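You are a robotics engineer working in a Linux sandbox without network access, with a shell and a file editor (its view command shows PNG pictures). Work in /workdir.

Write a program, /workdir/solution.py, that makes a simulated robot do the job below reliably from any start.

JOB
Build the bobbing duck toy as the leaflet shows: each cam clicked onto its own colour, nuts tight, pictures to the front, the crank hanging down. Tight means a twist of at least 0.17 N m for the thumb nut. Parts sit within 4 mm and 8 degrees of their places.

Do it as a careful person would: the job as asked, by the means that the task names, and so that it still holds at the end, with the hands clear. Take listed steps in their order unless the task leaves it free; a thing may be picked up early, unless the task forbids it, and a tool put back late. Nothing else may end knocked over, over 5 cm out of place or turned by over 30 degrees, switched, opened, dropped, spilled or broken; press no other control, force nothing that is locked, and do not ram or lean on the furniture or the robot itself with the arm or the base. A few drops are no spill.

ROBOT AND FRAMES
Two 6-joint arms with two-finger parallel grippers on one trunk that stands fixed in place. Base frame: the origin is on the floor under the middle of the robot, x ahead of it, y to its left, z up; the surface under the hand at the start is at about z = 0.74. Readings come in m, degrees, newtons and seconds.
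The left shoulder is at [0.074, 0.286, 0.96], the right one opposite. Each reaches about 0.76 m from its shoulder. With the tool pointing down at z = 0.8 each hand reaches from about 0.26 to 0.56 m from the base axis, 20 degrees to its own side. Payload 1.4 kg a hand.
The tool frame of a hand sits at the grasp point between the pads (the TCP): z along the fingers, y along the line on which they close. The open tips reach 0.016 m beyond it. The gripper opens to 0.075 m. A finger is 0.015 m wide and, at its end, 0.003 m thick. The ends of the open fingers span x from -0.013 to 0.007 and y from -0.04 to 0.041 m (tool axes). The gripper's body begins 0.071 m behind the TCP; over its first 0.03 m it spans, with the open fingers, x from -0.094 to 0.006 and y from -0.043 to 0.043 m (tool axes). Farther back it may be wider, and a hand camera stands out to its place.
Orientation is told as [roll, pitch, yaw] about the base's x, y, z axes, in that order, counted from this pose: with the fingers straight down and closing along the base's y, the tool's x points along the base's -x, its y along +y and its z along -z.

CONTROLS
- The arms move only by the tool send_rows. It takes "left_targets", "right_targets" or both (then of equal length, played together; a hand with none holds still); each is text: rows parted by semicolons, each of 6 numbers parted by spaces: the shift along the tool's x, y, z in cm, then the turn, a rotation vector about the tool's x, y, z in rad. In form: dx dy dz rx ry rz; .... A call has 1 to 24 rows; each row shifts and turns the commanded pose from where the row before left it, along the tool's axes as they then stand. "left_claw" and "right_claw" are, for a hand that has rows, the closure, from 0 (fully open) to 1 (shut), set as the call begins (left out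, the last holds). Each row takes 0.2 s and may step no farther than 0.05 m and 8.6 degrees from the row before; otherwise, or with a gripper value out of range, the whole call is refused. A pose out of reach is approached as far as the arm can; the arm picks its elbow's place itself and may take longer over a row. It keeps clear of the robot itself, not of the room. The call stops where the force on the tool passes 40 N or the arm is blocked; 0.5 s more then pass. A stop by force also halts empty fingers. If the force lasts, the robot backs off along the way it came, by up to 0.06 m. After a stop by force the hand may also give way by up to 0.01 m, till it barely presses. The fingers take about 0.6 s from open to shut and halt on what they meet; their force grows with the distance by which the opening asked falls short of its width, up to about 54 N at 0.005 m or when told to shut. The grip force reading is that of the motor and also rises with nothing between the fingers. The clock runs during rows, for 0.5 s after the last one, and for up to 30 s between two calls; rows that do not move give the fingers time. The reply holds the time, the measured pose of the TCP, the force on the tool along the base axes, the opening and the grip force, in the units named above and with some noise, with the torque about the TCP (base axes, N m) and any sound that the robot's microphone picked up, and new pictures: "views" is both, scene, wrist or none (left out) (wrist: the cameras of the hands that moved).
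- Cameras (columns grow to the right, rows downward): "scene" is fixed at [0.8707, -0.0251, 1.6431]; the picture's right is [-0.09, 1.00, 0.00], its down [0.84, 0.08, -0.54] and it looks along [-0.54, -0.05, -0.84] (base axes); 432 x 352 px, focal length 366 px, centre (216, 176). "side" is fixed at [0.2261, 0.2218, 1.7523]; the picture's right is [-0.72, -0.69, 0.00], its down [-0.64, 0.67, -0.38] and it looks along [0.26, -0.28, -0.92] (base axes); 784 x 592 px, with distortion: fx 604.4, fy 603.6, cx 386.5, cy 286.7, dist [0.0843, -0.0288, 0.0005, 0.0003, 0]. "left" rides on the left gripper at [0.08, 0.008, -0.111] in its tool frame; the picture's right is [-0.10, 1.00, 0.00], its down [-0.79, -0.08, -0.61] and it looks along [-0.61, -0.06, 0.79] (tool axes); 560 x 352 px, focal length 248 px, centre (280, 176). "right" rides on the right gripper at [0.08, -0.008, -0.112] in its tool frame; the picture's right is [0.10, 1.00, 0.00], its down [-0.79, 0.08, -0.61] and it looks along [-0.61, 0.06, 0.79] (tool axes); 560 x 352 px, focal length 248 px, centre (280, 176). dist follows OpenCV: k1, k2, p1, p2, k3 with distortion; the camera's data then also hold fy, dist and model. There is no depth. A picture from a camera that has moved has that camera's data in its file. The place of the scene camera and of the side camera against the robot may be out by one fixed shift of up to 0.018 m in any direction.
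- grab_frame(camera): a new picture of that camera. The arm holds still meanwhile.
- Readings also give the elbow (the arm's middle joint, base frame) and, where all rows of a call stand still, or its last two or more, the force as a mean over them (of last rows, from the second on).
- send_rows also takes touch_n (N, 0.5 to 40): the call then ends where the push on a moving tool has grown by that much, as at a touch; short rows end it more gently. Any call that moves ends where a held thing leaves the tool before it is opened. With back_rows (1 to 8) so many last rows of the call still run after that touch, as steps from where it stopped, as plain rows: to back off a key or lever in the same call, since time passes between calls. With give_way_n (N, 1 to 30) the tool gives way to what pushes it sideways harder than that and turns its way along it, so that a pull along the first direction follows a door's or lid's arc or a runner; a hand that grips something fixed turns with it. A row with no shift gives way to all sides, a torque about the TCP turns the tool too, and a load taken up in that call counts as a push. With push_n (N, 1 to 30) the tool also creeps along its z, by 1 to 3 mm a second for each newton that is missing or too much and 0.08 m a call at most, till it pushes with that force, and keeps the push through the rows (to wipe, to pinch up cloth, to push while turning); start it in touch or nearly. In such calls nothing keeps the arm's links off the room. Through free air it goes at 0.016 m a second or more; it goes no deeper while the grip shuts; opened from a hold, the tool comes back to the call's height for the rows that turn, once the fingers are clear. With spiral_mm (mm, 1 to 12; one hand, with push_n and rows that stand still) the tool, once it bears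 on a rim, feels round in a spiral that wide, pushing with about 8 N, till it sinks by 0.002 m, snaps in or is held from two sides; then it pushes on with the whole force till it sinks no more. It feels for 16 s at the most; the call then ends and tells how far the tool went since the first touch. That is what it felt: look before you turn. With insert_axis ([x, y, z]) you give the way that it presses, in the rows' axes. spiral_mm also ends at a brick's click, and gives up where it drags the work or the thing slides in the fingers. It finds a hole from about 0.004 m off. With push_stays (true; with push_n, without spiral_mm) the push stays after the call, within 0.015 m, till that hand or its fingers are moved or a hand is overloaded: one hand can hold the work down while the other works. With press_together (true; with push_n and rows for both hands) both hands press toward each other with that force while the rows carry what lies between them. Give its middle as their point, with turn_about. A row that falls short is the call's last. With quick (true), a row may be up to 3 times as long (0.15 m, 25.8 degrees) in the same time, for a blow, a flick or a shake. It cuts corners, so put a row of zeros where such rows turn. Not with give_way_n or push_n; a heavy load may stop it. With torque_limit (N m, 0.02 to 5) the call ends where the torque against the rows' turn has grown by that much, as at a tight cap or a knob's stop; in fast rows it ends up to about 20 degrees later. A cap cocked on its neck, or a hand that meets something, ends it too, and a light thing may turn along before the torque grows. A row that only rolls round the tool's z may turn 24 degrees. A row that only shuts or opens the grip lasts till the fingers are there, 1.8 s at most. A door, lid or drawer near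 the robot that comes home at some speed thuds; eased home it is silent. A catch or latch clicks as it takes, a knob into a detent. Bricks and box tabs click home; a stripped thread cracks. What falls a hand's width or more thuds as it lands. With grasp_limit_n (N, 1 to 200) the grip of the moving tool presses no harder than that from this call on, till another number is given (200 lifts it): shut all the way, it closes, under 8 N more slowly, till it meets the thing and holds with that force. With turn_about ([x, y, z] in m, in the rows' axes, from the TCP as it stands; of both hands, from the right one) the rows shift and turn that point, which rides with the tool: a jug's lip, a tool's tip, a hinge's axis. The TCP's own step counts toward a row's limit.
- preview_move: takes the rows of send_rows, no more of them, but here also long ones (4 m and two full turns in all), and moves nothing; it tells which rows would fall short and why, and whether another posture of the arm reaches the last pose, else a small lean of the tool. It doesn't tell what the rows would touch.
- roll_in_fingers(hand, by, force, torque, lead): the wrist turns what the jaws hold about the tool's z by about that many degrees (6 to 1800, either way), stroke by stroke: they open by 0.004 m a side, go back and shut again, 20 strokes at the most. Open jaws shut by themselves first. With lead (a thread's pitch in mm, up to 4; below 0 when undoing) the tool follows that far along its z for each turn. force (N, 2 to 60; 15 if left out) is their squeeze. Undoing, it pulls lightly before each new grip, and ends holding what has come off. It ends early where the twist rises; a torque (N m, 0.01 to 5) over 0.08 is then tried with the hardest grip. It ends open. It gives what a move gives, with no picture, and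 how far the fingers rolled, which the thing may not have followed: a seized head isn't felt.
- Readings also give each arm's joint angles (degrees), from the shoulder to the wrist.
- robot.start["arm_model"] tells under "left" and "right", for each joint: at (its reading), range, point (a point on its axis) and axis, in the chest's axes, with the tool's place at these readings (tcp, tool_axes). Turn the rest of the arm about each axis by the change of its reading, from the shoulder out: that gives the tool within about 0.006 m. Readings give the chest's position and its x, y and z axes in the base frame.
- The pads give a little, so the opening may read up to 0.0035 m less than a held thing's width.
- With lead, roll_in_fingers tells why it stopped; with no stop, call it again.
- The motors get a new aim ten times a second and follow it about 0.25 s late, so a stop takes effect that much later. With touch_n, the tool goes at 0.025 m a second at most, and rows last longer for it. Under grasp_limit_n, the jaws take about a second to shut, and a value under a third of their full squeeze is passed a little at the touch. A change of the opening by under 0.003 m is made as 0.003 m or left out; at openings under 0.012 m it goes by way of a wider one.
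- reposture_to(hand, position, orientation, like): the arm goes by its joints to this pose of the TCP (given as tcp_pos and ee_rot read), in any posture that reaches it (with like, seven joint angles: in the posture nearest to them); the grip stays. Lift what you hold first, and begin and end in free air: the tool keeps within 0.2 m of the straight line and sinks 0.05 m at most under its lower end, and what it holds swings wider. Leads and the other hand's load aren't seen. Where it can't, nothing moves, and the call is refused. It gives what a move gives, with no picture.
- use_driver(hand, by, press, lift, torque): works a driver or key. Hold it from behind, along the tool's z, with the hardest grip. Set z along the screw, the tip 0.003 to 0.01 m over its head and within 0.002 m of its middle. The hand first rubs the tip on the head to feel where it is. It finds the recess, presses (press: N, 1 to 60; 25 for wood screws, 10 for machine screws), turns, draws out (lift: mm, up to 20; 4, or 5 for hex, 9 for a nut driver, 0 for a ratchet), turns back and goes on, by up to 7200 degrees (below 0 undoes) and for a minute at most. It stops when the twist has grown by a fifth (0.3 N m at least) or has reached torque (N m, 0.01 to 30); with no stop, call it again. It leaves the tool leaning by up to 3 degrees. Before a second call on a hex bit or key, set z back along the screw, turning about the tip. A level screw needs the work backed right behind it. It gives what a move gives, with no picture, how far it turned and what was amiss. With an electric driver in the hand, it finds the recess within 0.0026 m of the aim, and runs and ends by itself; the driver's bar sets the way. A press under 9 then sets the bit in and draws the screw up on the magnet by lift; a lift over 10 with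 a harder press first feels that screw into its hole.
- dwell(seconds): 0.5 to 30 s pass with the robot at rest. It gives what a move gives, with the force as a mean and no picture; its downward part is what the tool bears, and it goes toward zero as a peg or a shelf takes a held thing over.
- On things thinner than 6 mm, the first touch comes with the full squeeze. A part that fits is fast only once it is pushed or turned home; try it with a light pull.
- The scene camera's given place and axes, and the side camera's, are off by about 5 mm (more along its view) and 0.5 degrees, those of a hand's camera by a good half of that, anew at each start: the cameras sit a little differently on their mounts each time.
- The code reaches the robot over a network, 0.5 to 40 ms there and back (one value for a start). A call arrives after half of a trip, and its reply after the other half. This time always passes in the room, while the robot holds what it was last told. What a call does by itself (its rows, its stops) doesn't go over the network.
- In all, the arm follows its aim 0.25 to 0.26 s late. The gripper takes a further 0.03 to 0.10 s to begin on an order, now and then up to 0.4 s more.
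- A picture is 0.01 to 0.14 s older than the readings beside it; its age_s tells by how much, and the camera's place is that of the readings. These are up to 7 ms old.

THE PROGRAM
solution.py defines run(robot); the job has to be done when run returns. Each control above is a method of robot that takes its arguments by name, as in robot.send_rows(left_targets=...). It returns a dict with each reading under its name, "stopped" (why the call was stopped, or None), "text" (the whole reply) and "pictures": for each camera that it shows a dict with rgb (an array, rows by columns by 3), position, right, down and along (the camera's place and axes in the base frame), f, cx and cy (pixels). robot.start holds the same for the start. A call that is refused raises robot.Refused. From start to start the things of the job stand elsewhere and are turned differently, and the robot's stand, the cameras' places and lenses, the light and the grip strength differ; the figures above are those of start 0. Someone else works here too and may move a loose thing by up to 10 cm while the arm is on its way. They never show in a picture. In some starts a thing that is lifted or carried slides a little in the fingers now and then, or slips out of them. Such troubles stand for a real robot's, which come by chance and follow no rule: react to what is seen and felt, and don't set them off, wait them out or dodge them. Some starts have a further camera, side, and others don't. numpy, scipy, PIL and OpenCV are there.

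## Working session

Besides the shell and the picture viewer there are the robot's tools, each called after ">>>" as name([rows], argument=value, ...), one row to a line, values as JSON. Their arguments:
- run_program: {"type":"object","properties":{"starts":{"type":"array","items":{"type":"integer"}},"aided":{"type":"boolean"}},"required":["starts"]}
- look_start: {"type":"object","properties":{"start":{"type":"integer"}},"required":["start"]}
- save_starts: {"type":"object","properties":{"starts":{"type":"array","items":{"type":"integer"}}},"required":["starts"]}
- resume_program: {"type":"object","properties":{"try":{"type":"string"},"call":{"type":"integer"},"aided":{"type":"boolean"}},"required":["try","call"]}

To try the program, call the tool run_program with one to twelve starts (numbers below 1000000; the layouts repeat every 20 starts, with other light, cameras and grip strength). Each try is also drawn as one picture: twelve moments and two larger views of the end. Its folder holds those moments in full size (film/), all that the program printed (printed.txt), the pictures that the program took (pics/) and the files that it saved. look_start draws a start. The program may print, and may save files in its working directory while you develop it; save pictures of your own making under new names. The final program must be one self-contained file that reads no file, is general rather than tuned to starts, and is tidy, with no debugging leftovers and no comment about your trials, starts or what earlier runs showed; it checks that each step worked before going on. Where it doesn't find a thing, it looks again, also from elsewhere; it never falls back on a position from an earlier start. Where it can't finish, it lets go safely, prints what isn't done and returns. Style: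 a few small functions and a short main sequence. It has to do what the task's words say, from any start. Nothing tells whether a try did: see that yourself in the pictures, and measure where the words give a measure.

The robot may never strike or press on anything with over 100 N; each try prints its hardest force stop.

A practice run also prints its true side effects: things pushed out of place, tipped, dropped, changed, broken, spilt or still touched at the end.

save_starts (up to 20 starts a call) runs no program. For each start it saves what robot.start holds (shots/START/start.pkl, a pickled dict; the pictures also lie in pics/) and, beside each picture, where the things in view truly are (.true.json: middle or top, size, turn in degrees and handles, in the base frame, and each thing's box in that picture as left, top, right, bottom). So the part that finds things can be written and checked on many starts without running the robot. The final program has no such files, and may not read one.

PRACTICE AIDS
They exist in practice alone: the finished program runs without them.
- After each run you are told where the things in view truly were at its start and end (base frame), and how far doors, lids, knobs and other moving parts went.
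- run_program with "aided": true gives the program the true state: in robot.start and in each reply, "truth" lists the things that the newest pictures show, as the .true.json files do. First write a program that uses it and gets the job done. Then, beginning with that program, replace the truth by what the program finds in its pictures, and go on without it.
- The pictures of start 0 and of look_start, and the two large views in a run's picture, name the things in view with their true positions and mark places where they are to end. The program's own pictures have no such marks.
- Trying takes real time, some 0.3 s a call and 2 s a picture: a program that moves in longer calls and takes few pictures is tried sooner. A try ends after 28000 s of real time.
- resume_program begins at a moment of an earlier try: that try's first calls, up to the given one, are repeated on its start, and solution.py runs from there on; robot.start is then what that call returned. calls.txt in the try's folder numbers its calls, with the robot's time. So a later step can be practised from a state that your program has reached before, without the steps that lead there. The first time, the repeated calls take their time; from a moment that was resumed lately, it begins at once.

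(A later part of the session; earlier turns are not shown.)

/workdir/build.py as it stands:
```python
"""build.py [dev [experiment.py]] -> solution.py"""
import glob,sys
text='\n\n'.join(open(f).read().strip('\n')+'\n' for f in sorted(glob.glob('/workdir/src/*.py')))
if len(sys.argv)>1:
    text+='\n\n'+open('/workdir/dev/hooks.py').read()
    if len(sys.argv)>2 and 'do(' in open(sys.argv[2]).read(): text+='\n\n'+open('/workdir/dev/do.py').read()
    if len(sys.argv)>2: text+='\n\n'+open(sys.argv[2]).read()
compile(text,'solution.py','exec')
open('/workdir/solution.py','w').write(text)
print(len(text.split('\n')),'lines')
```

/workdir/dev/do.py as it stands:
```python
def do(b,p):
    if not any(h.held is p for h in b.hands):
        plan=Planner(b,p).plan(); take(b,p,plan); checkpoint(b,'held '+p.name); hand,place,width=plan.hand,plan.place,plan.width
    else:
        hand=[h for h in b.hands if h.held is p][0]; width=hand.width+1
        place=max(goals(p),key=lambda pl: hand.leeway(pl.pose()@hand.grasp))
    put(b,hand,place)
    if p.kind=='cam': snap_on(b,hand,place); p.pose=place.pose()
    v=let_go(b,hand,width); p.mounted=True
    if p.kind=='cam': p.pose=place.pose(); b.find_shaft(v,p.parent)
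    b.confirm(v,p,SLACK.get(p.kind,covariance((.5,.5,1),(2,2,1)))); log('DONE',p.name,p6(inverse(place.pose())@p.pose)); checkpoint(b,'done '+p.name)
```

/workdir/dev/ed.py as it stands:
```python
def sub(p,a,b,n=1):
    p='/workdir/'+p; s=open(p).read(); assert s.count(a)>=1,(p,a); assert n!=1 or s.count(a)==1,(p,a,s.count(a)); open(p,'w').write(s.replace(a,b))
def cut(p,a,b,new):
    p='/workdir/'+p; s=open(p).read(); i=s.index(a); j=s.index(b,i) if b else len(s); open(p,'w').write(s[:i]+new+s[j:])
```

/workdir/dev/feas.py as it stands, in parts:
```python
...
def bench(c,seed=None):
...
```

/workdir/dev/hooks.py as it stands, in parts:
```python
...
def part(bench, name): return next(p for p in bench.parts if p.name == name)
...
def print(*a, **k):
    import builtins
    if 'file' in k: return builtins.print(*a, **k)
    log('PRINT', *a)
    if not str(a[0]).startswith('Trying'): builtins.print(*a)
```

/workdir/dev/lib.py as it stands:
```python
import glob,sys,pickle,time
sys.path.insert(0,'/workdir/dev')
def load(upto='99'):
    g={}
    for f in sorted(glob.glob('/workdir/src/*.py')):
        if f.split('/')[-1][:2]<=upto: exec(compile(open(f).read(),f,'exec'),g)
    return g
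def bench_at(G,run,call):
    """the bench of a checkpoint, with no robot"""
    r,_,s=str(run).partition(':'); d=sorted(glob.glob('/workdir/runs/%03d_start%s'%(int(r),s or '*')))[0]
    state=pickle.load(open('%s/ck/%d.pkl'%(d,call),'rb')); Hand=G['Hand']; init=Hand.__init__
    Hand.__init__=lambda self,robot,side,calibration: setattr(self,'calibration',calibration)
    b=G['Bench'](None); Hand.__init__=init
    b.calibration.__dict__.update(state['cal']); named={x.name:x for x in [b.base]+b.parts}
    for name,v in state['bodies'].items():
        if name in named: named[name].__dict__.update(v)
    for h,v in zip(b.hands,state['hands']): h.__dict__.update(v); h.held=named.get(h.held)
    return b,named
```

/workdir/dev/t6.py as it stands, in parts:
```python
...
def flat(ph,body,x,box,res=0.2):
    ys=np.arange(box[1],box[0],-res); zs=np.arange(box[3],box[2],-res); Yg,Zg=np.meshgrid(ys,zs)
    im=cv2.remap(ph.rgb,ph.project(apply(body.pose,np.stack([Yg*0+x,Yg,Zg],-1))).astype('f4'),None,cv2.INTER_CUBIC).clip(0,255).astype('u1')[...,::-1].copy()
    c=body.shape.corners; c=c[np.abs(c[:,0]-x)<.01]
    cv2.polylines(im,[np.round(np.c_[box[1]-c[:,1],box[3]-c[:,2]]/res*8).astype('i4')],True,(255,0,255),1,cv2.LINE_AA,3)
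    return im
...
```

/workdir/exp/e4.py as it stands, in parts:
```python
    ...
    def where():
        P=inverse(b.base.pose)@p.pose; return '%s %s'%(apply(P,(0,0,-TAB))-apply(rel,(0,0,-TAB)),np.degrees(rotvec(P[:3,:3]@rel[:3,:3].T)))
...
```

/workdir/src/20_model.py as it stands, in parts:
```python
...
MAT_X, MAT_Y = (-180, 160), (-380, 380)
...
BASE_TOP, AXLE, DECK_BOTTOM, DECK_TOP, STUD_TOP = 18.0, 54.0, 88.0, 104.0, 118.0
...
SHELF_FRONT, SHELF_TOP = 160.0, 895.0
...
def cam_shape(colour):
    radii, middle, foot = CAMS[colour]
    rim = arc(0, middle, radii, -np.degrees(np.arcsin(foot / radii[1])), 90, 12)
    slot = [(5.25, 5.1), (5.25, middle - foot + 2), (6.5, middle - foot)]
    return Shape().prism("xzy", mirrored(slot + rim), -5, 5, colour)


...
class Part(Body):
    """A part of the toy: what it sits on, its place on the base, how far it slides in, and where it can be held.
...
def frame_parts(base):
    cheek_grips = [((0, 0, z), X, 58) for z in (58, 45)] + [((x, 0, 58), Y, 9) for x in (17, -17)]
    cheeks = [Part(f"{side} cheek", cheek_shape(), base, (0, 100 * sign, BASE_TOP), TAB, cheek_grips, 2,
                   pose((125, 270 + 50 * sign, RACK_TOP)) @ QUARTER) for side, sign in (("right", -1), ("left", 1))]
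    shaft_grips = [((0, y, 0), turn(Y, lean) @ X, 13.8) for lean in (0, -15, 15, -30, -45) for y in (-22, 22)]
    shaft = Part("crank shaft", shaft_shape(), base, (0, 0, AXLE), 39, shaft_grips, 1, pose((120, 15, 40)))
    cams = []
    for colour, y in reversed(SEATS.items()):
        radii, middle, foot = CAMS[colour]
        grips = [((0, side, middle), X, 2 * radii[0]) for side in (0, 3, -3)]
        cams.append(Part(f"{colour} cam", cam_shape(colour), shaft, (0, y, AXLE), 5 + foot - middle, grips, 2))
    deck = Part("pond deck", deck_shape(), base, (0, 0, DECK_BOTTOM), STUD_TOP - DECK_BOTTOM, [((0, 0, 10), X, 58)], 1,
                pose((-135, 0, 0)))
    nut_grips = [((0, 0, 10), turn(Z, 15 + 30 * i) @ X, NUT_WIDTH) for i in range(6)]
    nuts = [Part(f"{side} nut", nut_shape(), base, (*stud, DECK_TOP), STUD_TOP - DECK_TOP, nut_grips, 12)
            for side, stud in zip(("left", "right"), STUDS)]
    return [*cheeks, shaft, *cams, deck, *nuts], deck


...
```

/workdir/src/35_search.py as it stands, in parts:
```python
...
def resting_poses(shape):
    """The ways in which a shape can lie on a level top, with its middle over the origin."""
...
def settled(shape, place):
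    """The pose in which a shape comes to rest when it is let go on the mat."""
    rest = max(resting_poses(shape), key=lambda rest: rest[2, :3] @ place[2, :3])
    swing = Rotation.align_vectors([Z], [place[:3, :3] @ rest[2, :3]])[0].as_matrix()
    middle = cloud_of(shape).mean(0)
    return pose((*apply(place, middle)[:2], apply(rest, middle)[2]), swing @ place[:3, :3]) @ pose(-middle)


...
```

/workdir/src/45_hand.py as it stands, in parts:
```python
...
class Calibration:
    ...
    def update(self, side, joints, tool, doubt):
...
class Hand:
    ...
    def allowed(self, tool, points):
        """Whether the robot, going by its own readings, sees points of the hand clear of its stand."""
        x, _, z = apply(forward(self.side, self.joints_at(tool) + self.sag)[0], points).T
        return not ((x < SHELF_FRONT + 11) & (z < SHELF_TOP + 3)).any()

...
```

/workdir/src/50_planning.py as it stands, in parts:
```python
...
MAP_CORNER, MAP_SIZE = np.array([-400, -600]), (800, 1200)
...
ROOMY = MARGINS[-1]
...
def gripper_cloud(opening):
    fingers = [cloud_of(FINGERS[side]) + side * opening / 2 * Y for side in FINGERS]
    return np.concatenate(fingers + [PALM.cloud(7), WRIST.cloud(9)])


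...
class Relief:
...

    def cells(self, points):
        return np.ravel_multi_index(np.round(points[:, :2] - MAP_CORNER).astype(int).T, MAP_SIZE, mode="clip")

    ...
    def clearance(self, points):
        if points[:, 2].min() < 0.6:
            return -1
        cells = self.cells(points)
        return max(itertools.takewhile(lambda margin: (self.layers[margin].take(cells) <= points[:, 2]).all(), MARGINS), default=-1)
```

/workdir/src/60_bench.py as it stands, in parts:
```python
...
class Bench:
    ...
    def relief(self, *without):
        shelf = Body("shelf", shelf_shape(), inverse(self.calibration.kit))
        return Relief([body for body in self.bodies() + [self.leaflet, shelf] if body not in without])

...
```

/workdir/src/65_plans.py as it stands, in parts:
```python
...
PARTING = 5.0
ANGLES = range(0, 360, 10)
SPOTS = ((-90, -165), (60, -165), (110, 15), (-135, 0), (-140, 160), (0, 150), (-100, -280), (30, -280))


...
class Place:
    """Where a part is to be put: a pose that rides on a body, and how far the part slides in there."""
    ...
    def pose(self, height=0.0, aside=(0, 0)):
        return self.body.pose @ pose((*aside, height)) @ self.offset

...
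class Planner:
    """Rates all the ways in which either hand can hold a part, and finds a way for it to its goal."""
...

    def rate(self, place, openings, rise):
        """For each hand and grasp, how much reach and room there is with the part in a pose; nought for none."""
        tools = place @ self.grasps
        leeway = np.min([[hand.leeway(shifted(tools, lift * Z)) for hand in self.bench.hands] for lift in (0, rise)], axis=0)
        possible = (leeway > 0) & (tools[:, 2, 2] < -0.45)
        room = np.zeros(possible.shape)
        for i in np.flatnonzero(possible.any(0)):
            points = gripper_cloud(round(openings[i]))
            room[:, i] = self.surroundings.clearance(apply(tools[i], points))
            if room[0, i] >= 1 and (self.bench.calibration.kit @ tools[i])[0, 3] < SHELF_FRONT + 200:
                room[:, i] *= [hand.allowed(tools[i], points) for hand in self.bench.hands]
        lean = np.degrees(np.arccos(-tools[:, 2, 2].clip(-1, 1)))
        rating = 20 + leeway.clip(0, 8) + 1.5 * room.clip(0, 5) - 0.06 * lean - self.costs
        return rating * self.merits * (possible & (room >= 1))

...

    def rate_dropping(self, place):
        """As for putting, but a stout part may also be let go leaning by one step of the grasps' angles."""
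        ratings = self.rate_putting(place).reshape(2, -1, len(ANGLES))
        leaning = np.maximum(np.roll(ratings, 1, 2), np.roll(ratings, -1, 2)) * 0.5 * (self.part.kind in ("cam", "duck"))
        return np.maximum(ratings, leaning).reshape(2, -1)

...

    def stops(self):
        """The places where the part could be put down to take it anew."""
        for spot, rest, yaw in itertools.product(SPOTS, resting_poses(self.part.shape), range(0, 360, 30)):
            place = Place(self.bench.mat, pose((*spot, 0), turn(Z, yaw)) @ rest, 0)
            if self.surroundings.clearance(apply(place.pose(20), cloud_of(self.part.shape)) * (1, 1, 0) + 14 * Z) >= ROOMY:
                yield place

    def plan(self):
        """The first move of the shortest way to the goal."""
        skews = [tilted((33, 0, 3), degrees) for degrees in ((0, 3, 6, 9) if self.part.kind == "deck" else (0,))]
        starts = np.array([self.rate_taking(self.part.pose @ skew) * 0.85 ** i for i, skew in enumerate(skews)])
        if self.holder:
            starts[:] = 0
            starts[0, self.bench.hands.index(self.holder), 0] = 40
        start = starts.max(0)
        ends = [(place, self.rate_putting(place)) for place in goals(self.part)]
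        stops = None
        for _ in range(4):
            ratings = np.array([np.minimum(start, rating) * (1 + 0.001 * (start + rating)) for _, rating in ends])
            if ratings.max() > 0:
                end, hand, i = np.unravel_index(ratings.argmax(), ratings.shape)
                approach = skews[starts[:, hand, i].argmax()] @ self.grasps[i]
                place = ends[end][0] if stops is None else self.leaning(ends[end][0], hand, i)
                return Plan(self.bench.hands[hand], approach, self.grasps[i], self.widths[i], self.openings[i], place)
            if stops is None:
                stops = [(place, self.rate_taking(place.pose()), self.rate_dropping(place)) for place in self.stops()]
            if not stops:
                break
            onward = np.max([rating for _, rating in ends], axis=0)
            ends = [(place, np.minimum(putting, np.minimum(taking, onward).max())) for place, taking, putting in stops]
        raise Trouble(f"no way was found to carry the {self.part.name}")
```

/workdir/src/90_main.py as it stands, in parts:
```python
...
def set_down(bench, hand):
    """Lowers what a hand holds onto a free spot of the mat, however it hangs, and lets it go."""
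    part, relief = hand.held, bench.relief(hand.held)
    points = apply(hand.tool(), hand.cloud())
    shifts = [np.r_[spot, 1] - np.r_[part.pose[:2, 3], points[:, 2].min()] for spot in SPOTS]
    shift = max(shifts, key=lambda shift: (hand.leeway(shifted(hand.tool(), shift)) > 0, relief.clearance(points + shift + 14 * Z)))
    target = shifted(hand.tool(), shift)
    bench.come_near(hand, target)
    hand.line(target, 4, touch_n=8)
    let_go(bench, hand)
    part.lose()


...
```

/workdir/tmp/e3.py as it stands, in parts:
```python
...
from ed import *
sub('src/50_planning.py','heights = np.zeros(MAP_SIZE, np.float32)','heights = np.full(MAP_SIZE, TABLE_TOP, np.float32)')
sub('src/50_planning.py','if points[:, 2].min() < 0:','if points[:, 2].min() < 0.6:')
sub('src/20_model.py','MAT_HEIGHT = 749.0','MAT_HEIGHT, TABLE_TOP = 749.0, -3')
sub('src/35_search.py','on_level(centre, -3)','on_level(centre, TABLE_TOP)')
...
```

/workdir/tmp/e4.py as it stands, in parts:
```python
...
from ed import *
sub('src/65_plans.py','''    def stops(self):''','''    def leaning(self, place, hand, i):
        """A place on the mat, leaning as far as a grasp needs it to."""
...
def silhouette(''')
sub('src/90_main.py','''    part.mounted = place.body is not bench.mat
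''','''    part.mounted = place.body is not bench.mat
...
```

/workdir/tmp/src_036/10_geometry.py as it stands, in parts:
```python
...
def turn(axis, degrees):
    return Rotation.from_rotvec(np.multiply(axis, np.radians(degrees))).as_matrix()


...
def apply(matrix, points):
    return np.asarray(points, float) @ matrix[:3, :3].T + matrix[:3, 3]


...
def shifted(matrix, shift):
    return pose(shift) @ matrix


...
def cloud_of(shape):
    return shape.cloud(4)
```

```bash
cd /workdir; grep -h END runs/037_start*/log.txt; cat > tmp/e5.py <<'EOF'
import sys; sys.path.insert(0,'/workdir/dev')
from ed import *
sub('src/50_planning.py','''    def cells(self''','''    def free_spots(self):
        """The middles of the widest free patches of the mat."""
        x, y = np.indices(MAP_SIZE) + MAP_CORNER[:, None, None]
        room = cv2.distanceTransform((self.layers[0] <= 0).astype(np.uint8), cv2.DIST_L2, 5)
        room *= (MAT_X[0] + 35 < x) & (x < MAT_X[1] - 35) & (MAT_Y[0] + 35 < y) & (y < MAT_Y[1] - 35)
        for _ in range(8):
            widest = room.argmax()
            yield x.flat[widest], y.flat[widest]
            room *= np.hypot(x - x.flat[widest], y - y.flat[widest]) > 80

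    def cells(self''')
sub('src/65_plans.py','''SPOTS = ((-90, -165), (60, -165), (110, 15), (-135, 0), (-140, 160), (0, 150), (-100, -280), (30, -280))
''','')
cut('src/65_plans.py','    def rate(self','    def rate_dropping','''    def rate(self, place, openings, rise, least_room=1, most_lean=63):
        """For each hand and grasp, how much reach and room there is with the part in a pose: from nought to one."""
        tools = place @ self.grasps
        leeway = np.min([[hand.leeway(shifted(tools, lift * Z)) for hand in self.bench.hands] for lift in (0, rise)], axis=0)
        lean = np.degrees(np.arccos(-tools[:, 2, 2].clip(-1, 1)))
        possible = (leeway > 0) & (lean < most_lean)
        room = np.zeros(possible.shape)
        for i in np.flatnonzero(possible.any(0)):
            points = gripper_cloud(round(openings[i]))
            room[:, i] = self.surroundings.clearance(apply(tools[i], points))
            if room[0, i] >= least_room and (self.bench.calibration.kit @ tools[i])[0, 3] < SHELF_FRONT + 200:
                room[:, i] *= [hand.allowed(tools[i], points) for hand in self.bench.hands]
        rating = 20 + leeway.clip(0, 8) + 7.5 * np.sqrt(room.clip(0, 5) / 5) - 0.06 * lean - self.costs
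        return rating / 36 * self.merits * (possible & (room >= least_room))

    def rate_taking(self, place, least_room=1):
        return self.rate(place, self.openings, 25, least_room)

    def rate_putting(self, place):
        if not place.depth:
            return self.rate(place.pose(), self.widths + PARTING, 8, 3)
        rating = self.rate(place.pose(), self.widths + PARTING, place.depth + 8, most_lean=35 if self.part.kind == "cam" else 63)
        for tilt in (-20, -10, 10) if self.part.kind == "cam" else ():
            entering = place.body.pose @ pose(rotation=turn(Y, tilt)) @ pose((place.depth - 10) * Z) @ place.offset
            rating *= np.where(self.rate(entering, self.widths, 15) > 0, 1, 0.6)
        return rating * place.merit * (self.merits == 1)

''')
cut('src/65_plans.py','    def stops(self','    def plan(','''    def stops(self):
        """The places where the part could be put down to take it anew: upright, or as it lies."""
        rests = resting_poses(self.part.shape)
        likest = {np.argmax([rest[2, :3] @ up for rest in rests]) for up in (Z, self.part.pose[2, :3])}
        for spot, rest, yaw in itertools.product(self.surroundings.free_spots(), likest, range(0, 360, 30)):
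            place = Place(self.bench.mat, pose((*spot, 0), turn(Z, yaw)) @ rests[rest], 0)
            if self.surroundings.clearance(apply(place.pose(), cloud_of(self.part.shape)) * (1, 1, 0) + 14 * Z) >= ROOMY:
                yield place

''')
sub('src/65_plans.py','index(self.holder), 0] = 40','index(self.holder), 0] = 1')
sub('src/65_plans.py','np.array([np.minimum(start, rating) * (1 + 0.001 * (start + rating)) for _, rating in ends])','np.array([start * rating for _, rating in ends])')
sub('src/65_plans.py','self.rate_taking(place.pose()), self','self.rate_taking(place.pose(), 3), self')
sub('src/65_plans.py','np.minimum(putting, np.minimum(taking, onward).max())','putting * (taking * onward).max()')
sub('src/20_model.py','''        cams.append(Part(f"{colour} cam", cam_shape(colour), shaft, (0, y, AXLE), 5 + foot - middle, grips, 2))
''','''        askew = [((0, 3 * side, middle), way, 2 * np.hypot(*(radii * way[::2])))
                 for side in (1, -1) for way in (turn(Y, 35) @ X, turn(Y, -35) @ X)]
        cams.append(Part(f"{colour} cam", cam_shape(colour), shaft, (0, y, AXLE), 5 + foot - middle, grips, 2, makeshift=askew))
''')
sub('src/90_main.py','for spot in SPOTS]','for spot in relief.free_spots()]')
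EOF
python3 tmp/e5.py; cat > dev/t27.py <<'EOF'
from lib import *
G=load('79'); globals().update(G)
np.set_printoptions(precision=1,suppress=True,linewidth=200)
import glob
for st in map(int,sys.argv[1:]):
    c=min(int(f.split('/')[-1][:-4]) for f in glob.glob('/workdir/runs/037_start%d/ck/*'%st))
    b,B=bench_at(G,'37:%d'%st,c)
    for p in b.parts[:3]: p.pose=p.goal; p.mounted=True
    for p in b.parts[3:6]:
        if p.pose[2,2]<.9: break
        p.pose=p.goal; p.mounted=True
    s=''; t=time.time()
    lean=lambda T: np.degrees(np.arccos(-T[2,2].clip(-1,1)))
    try:
        for k in range(5):
            P=Planner(b,p); pl=P.plan(); R=P.surroundings
            s+=' %s w%.0f %d c%d / %d c%d'%(pl.hand.side[0],pl.width,lean(p.pose@pl.grasp),R.clearance(apply(p.pose@pl.grasp,gripper_cloud(round(pl.opening)))),lean(pl.place.pose()@pl.grasp),R.clearance(apply(pl.place.pose()@pl.grasp,gripper_cloud(round(pl.width+5)))))
            if pl.place.body is not b.mat: break
            p.pose=settled(p.shape,pl.place.pose()); s+='(%d,%d)%s;'%(*p.pose[:2,3],'U' if p.pose[2,2]>.9 else 'L')
    except Trouble: s+=' none'
    print(st,p.name,s,'%.0fs'%(time.time()-t),flush=True)
EOF
(python3 dev/t27.py 3 4 8 12 > tmp/o1 &  python3 dev/t27.py 14 15 18 19 > tmp/o2; wait); cat tmp/o1 tmp/o2
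```

```text
[80 168] END real 262 cpu 55
[13 71] END real 195 cpu 71
[37 87] END real 150 cpu 31
[33 88] END real 157 cpu 32
[11 41] END real 76 cpu 17
[11 58] END real 177 cpu 79
[34 86] END real 137 cpu 31
[53 131] END real 203 cpu 46
3 blue cam  r w38 40 c3 / 39 c5(-88,-264)U; r w38 9 c7 / 9 c10 11s
4 blue cam  r w38 10 c2 / 10 c5(-90,-347)L; r w38 39 c5 / 50 c7(17,-270)U; r w38 0 c10 / 0 c14 22s
8 green cam  r w44 0 c3 / 0 c3(-90,-341)L; r w44 39 c5 / 50 c5(-90,-344)U; r w44 0 c7 / 0 c7 24s
12 red cam  r w36 10 c5 / 10 c5(34,-265)L; r w36 39 c5 / 50 c5(124,0)U; r w36 20 c7 / 20 c3 18s
14 red cam  r w36 39 c5 / 39 c10(42,-316)U; r w36 19 c7 / 20 c3 11s
15 blue cam  r w38 20 c1 / 20 c5(-84,-347)L; r w38 39 c5 / 50 c7(37,-270)U; r w38 9 c7 / 9 c10 22s
18 red cam  r w36 0 c3 / 0 c3(33,-264)L; r w36 39 c5 / 50 c7(-144,329)U; l w36 9 c7 / 9 c10 20s
19 blue cam  r w38 39 c2 / 39 c14(-90,-343)U; r w38 0 c10 / 0 c14 11s
```

```bash
cd /workdir; python3 dev/feas.py cam duck nut | cut -c1-200; python3 build.py dev; python3 -c "import runpy; runpy.run_path('solution.py')"
```

```text
[(359, -110), (359, -60), (359, 90), (409, -60), (409, 40), (459, -60), (459, -10)]
blue cam     r  w37 t 0 L19/21 c7/9|r  w37 t 0 L23/19 c7/9|r  w37 t 9 L21/10 c7/9|r  w37 t 0 L19/15 c7/9|r  w37 t 9 L18/10 c7/9|r  w37 t 0 L13/ 9 c7/9|r  w37 t 9 L13/ 9 c7/9 4s
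green cam    r  w44 t 0 L23/19 c5/7|r  w44 t 0 L23/16 c5/7|r  w44 t20 L21/11 c3/9|r  w44 t 0 L18/12 c5/7|r  w44 t20 L18/11 c3/9|r  w44 t 9 L13/ 9 c3/9|r  w44 t20 L13/ 9 c3/9 5s
red cam      r  w35 t20 L22/21 c5/5|r  w35 t20 L23/19 c5/5|r  w35 t30 L23/11 c7/1|r  w35 t20 L 8/15 c5/5|r  w35 t30 L17/11 c7/1|r  w35 t20 L 9/ 9 c5/5|r  w35 t30 L11/ 9 c7/1 4s
left nut     r  w25 t 0 L14/ 9 c3/7|r  w25 t 0 L15/ 9 c3/7|l  w25 t 0 L 4/18 c3/7|r  w25 t 9 L28/ 6 c2/7|l  w25 t20 L 8/17 c1/7|r  w25 t30 L21/11 c0/5|r  w25 t30 L20/ 7 c0/5 5s
right nut    r  w25 t 0 L28/21 c3/7|r  w25 t 0 L21/20 c3/7|r  w25 t 0 L16/10 c3/7|r  w25 t 0 L31/16 c3/7|r  w25 t 0 L26/10 c3/7|r  w25 t 0 L28/10 c3/7|r  w25 t 0 L29/ 8 c3/7 5s
red  du      r  w17 t 9 L25/15 c3/5|r  w17 t 9 L30/11 c3/5|r  w17 t30 L29/ 6 c2/5|r  w17 t20 L26/10 c3/5|r  w17 t30 L26/ 6 c2/5|r  w17 t30 L22/ 8 c2/5|r  w17 t40 L22/ 9 c2/5 2s
green        r  w17 t 0 L15/15 c5/2|r  w17 t 0 L27/12 c5/2|r  w17 t30 L30/11 c2/3|r  w17 t 9 L21/10 c3/3|r  w17 t30 L28/10 c2/3|r  w17 t20 L15/ 8 c3/3|r  w17 t30 L18/ 8 c2/3 2s
blue  d      r  w17 t 9 L23/11 c3/3|r  w17 t 0 L11/15 c5/3|r  w17 t 9 L30/ 6 c3/3|r  w17 t 0 L13/11 c5/3|r  w17 t 9 L26/ 6 c3/3|r  w17 t 9 L10/ 8 c3/3|r  w17 t20 L12/ 8 c3/2 2s
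2183 lines
```

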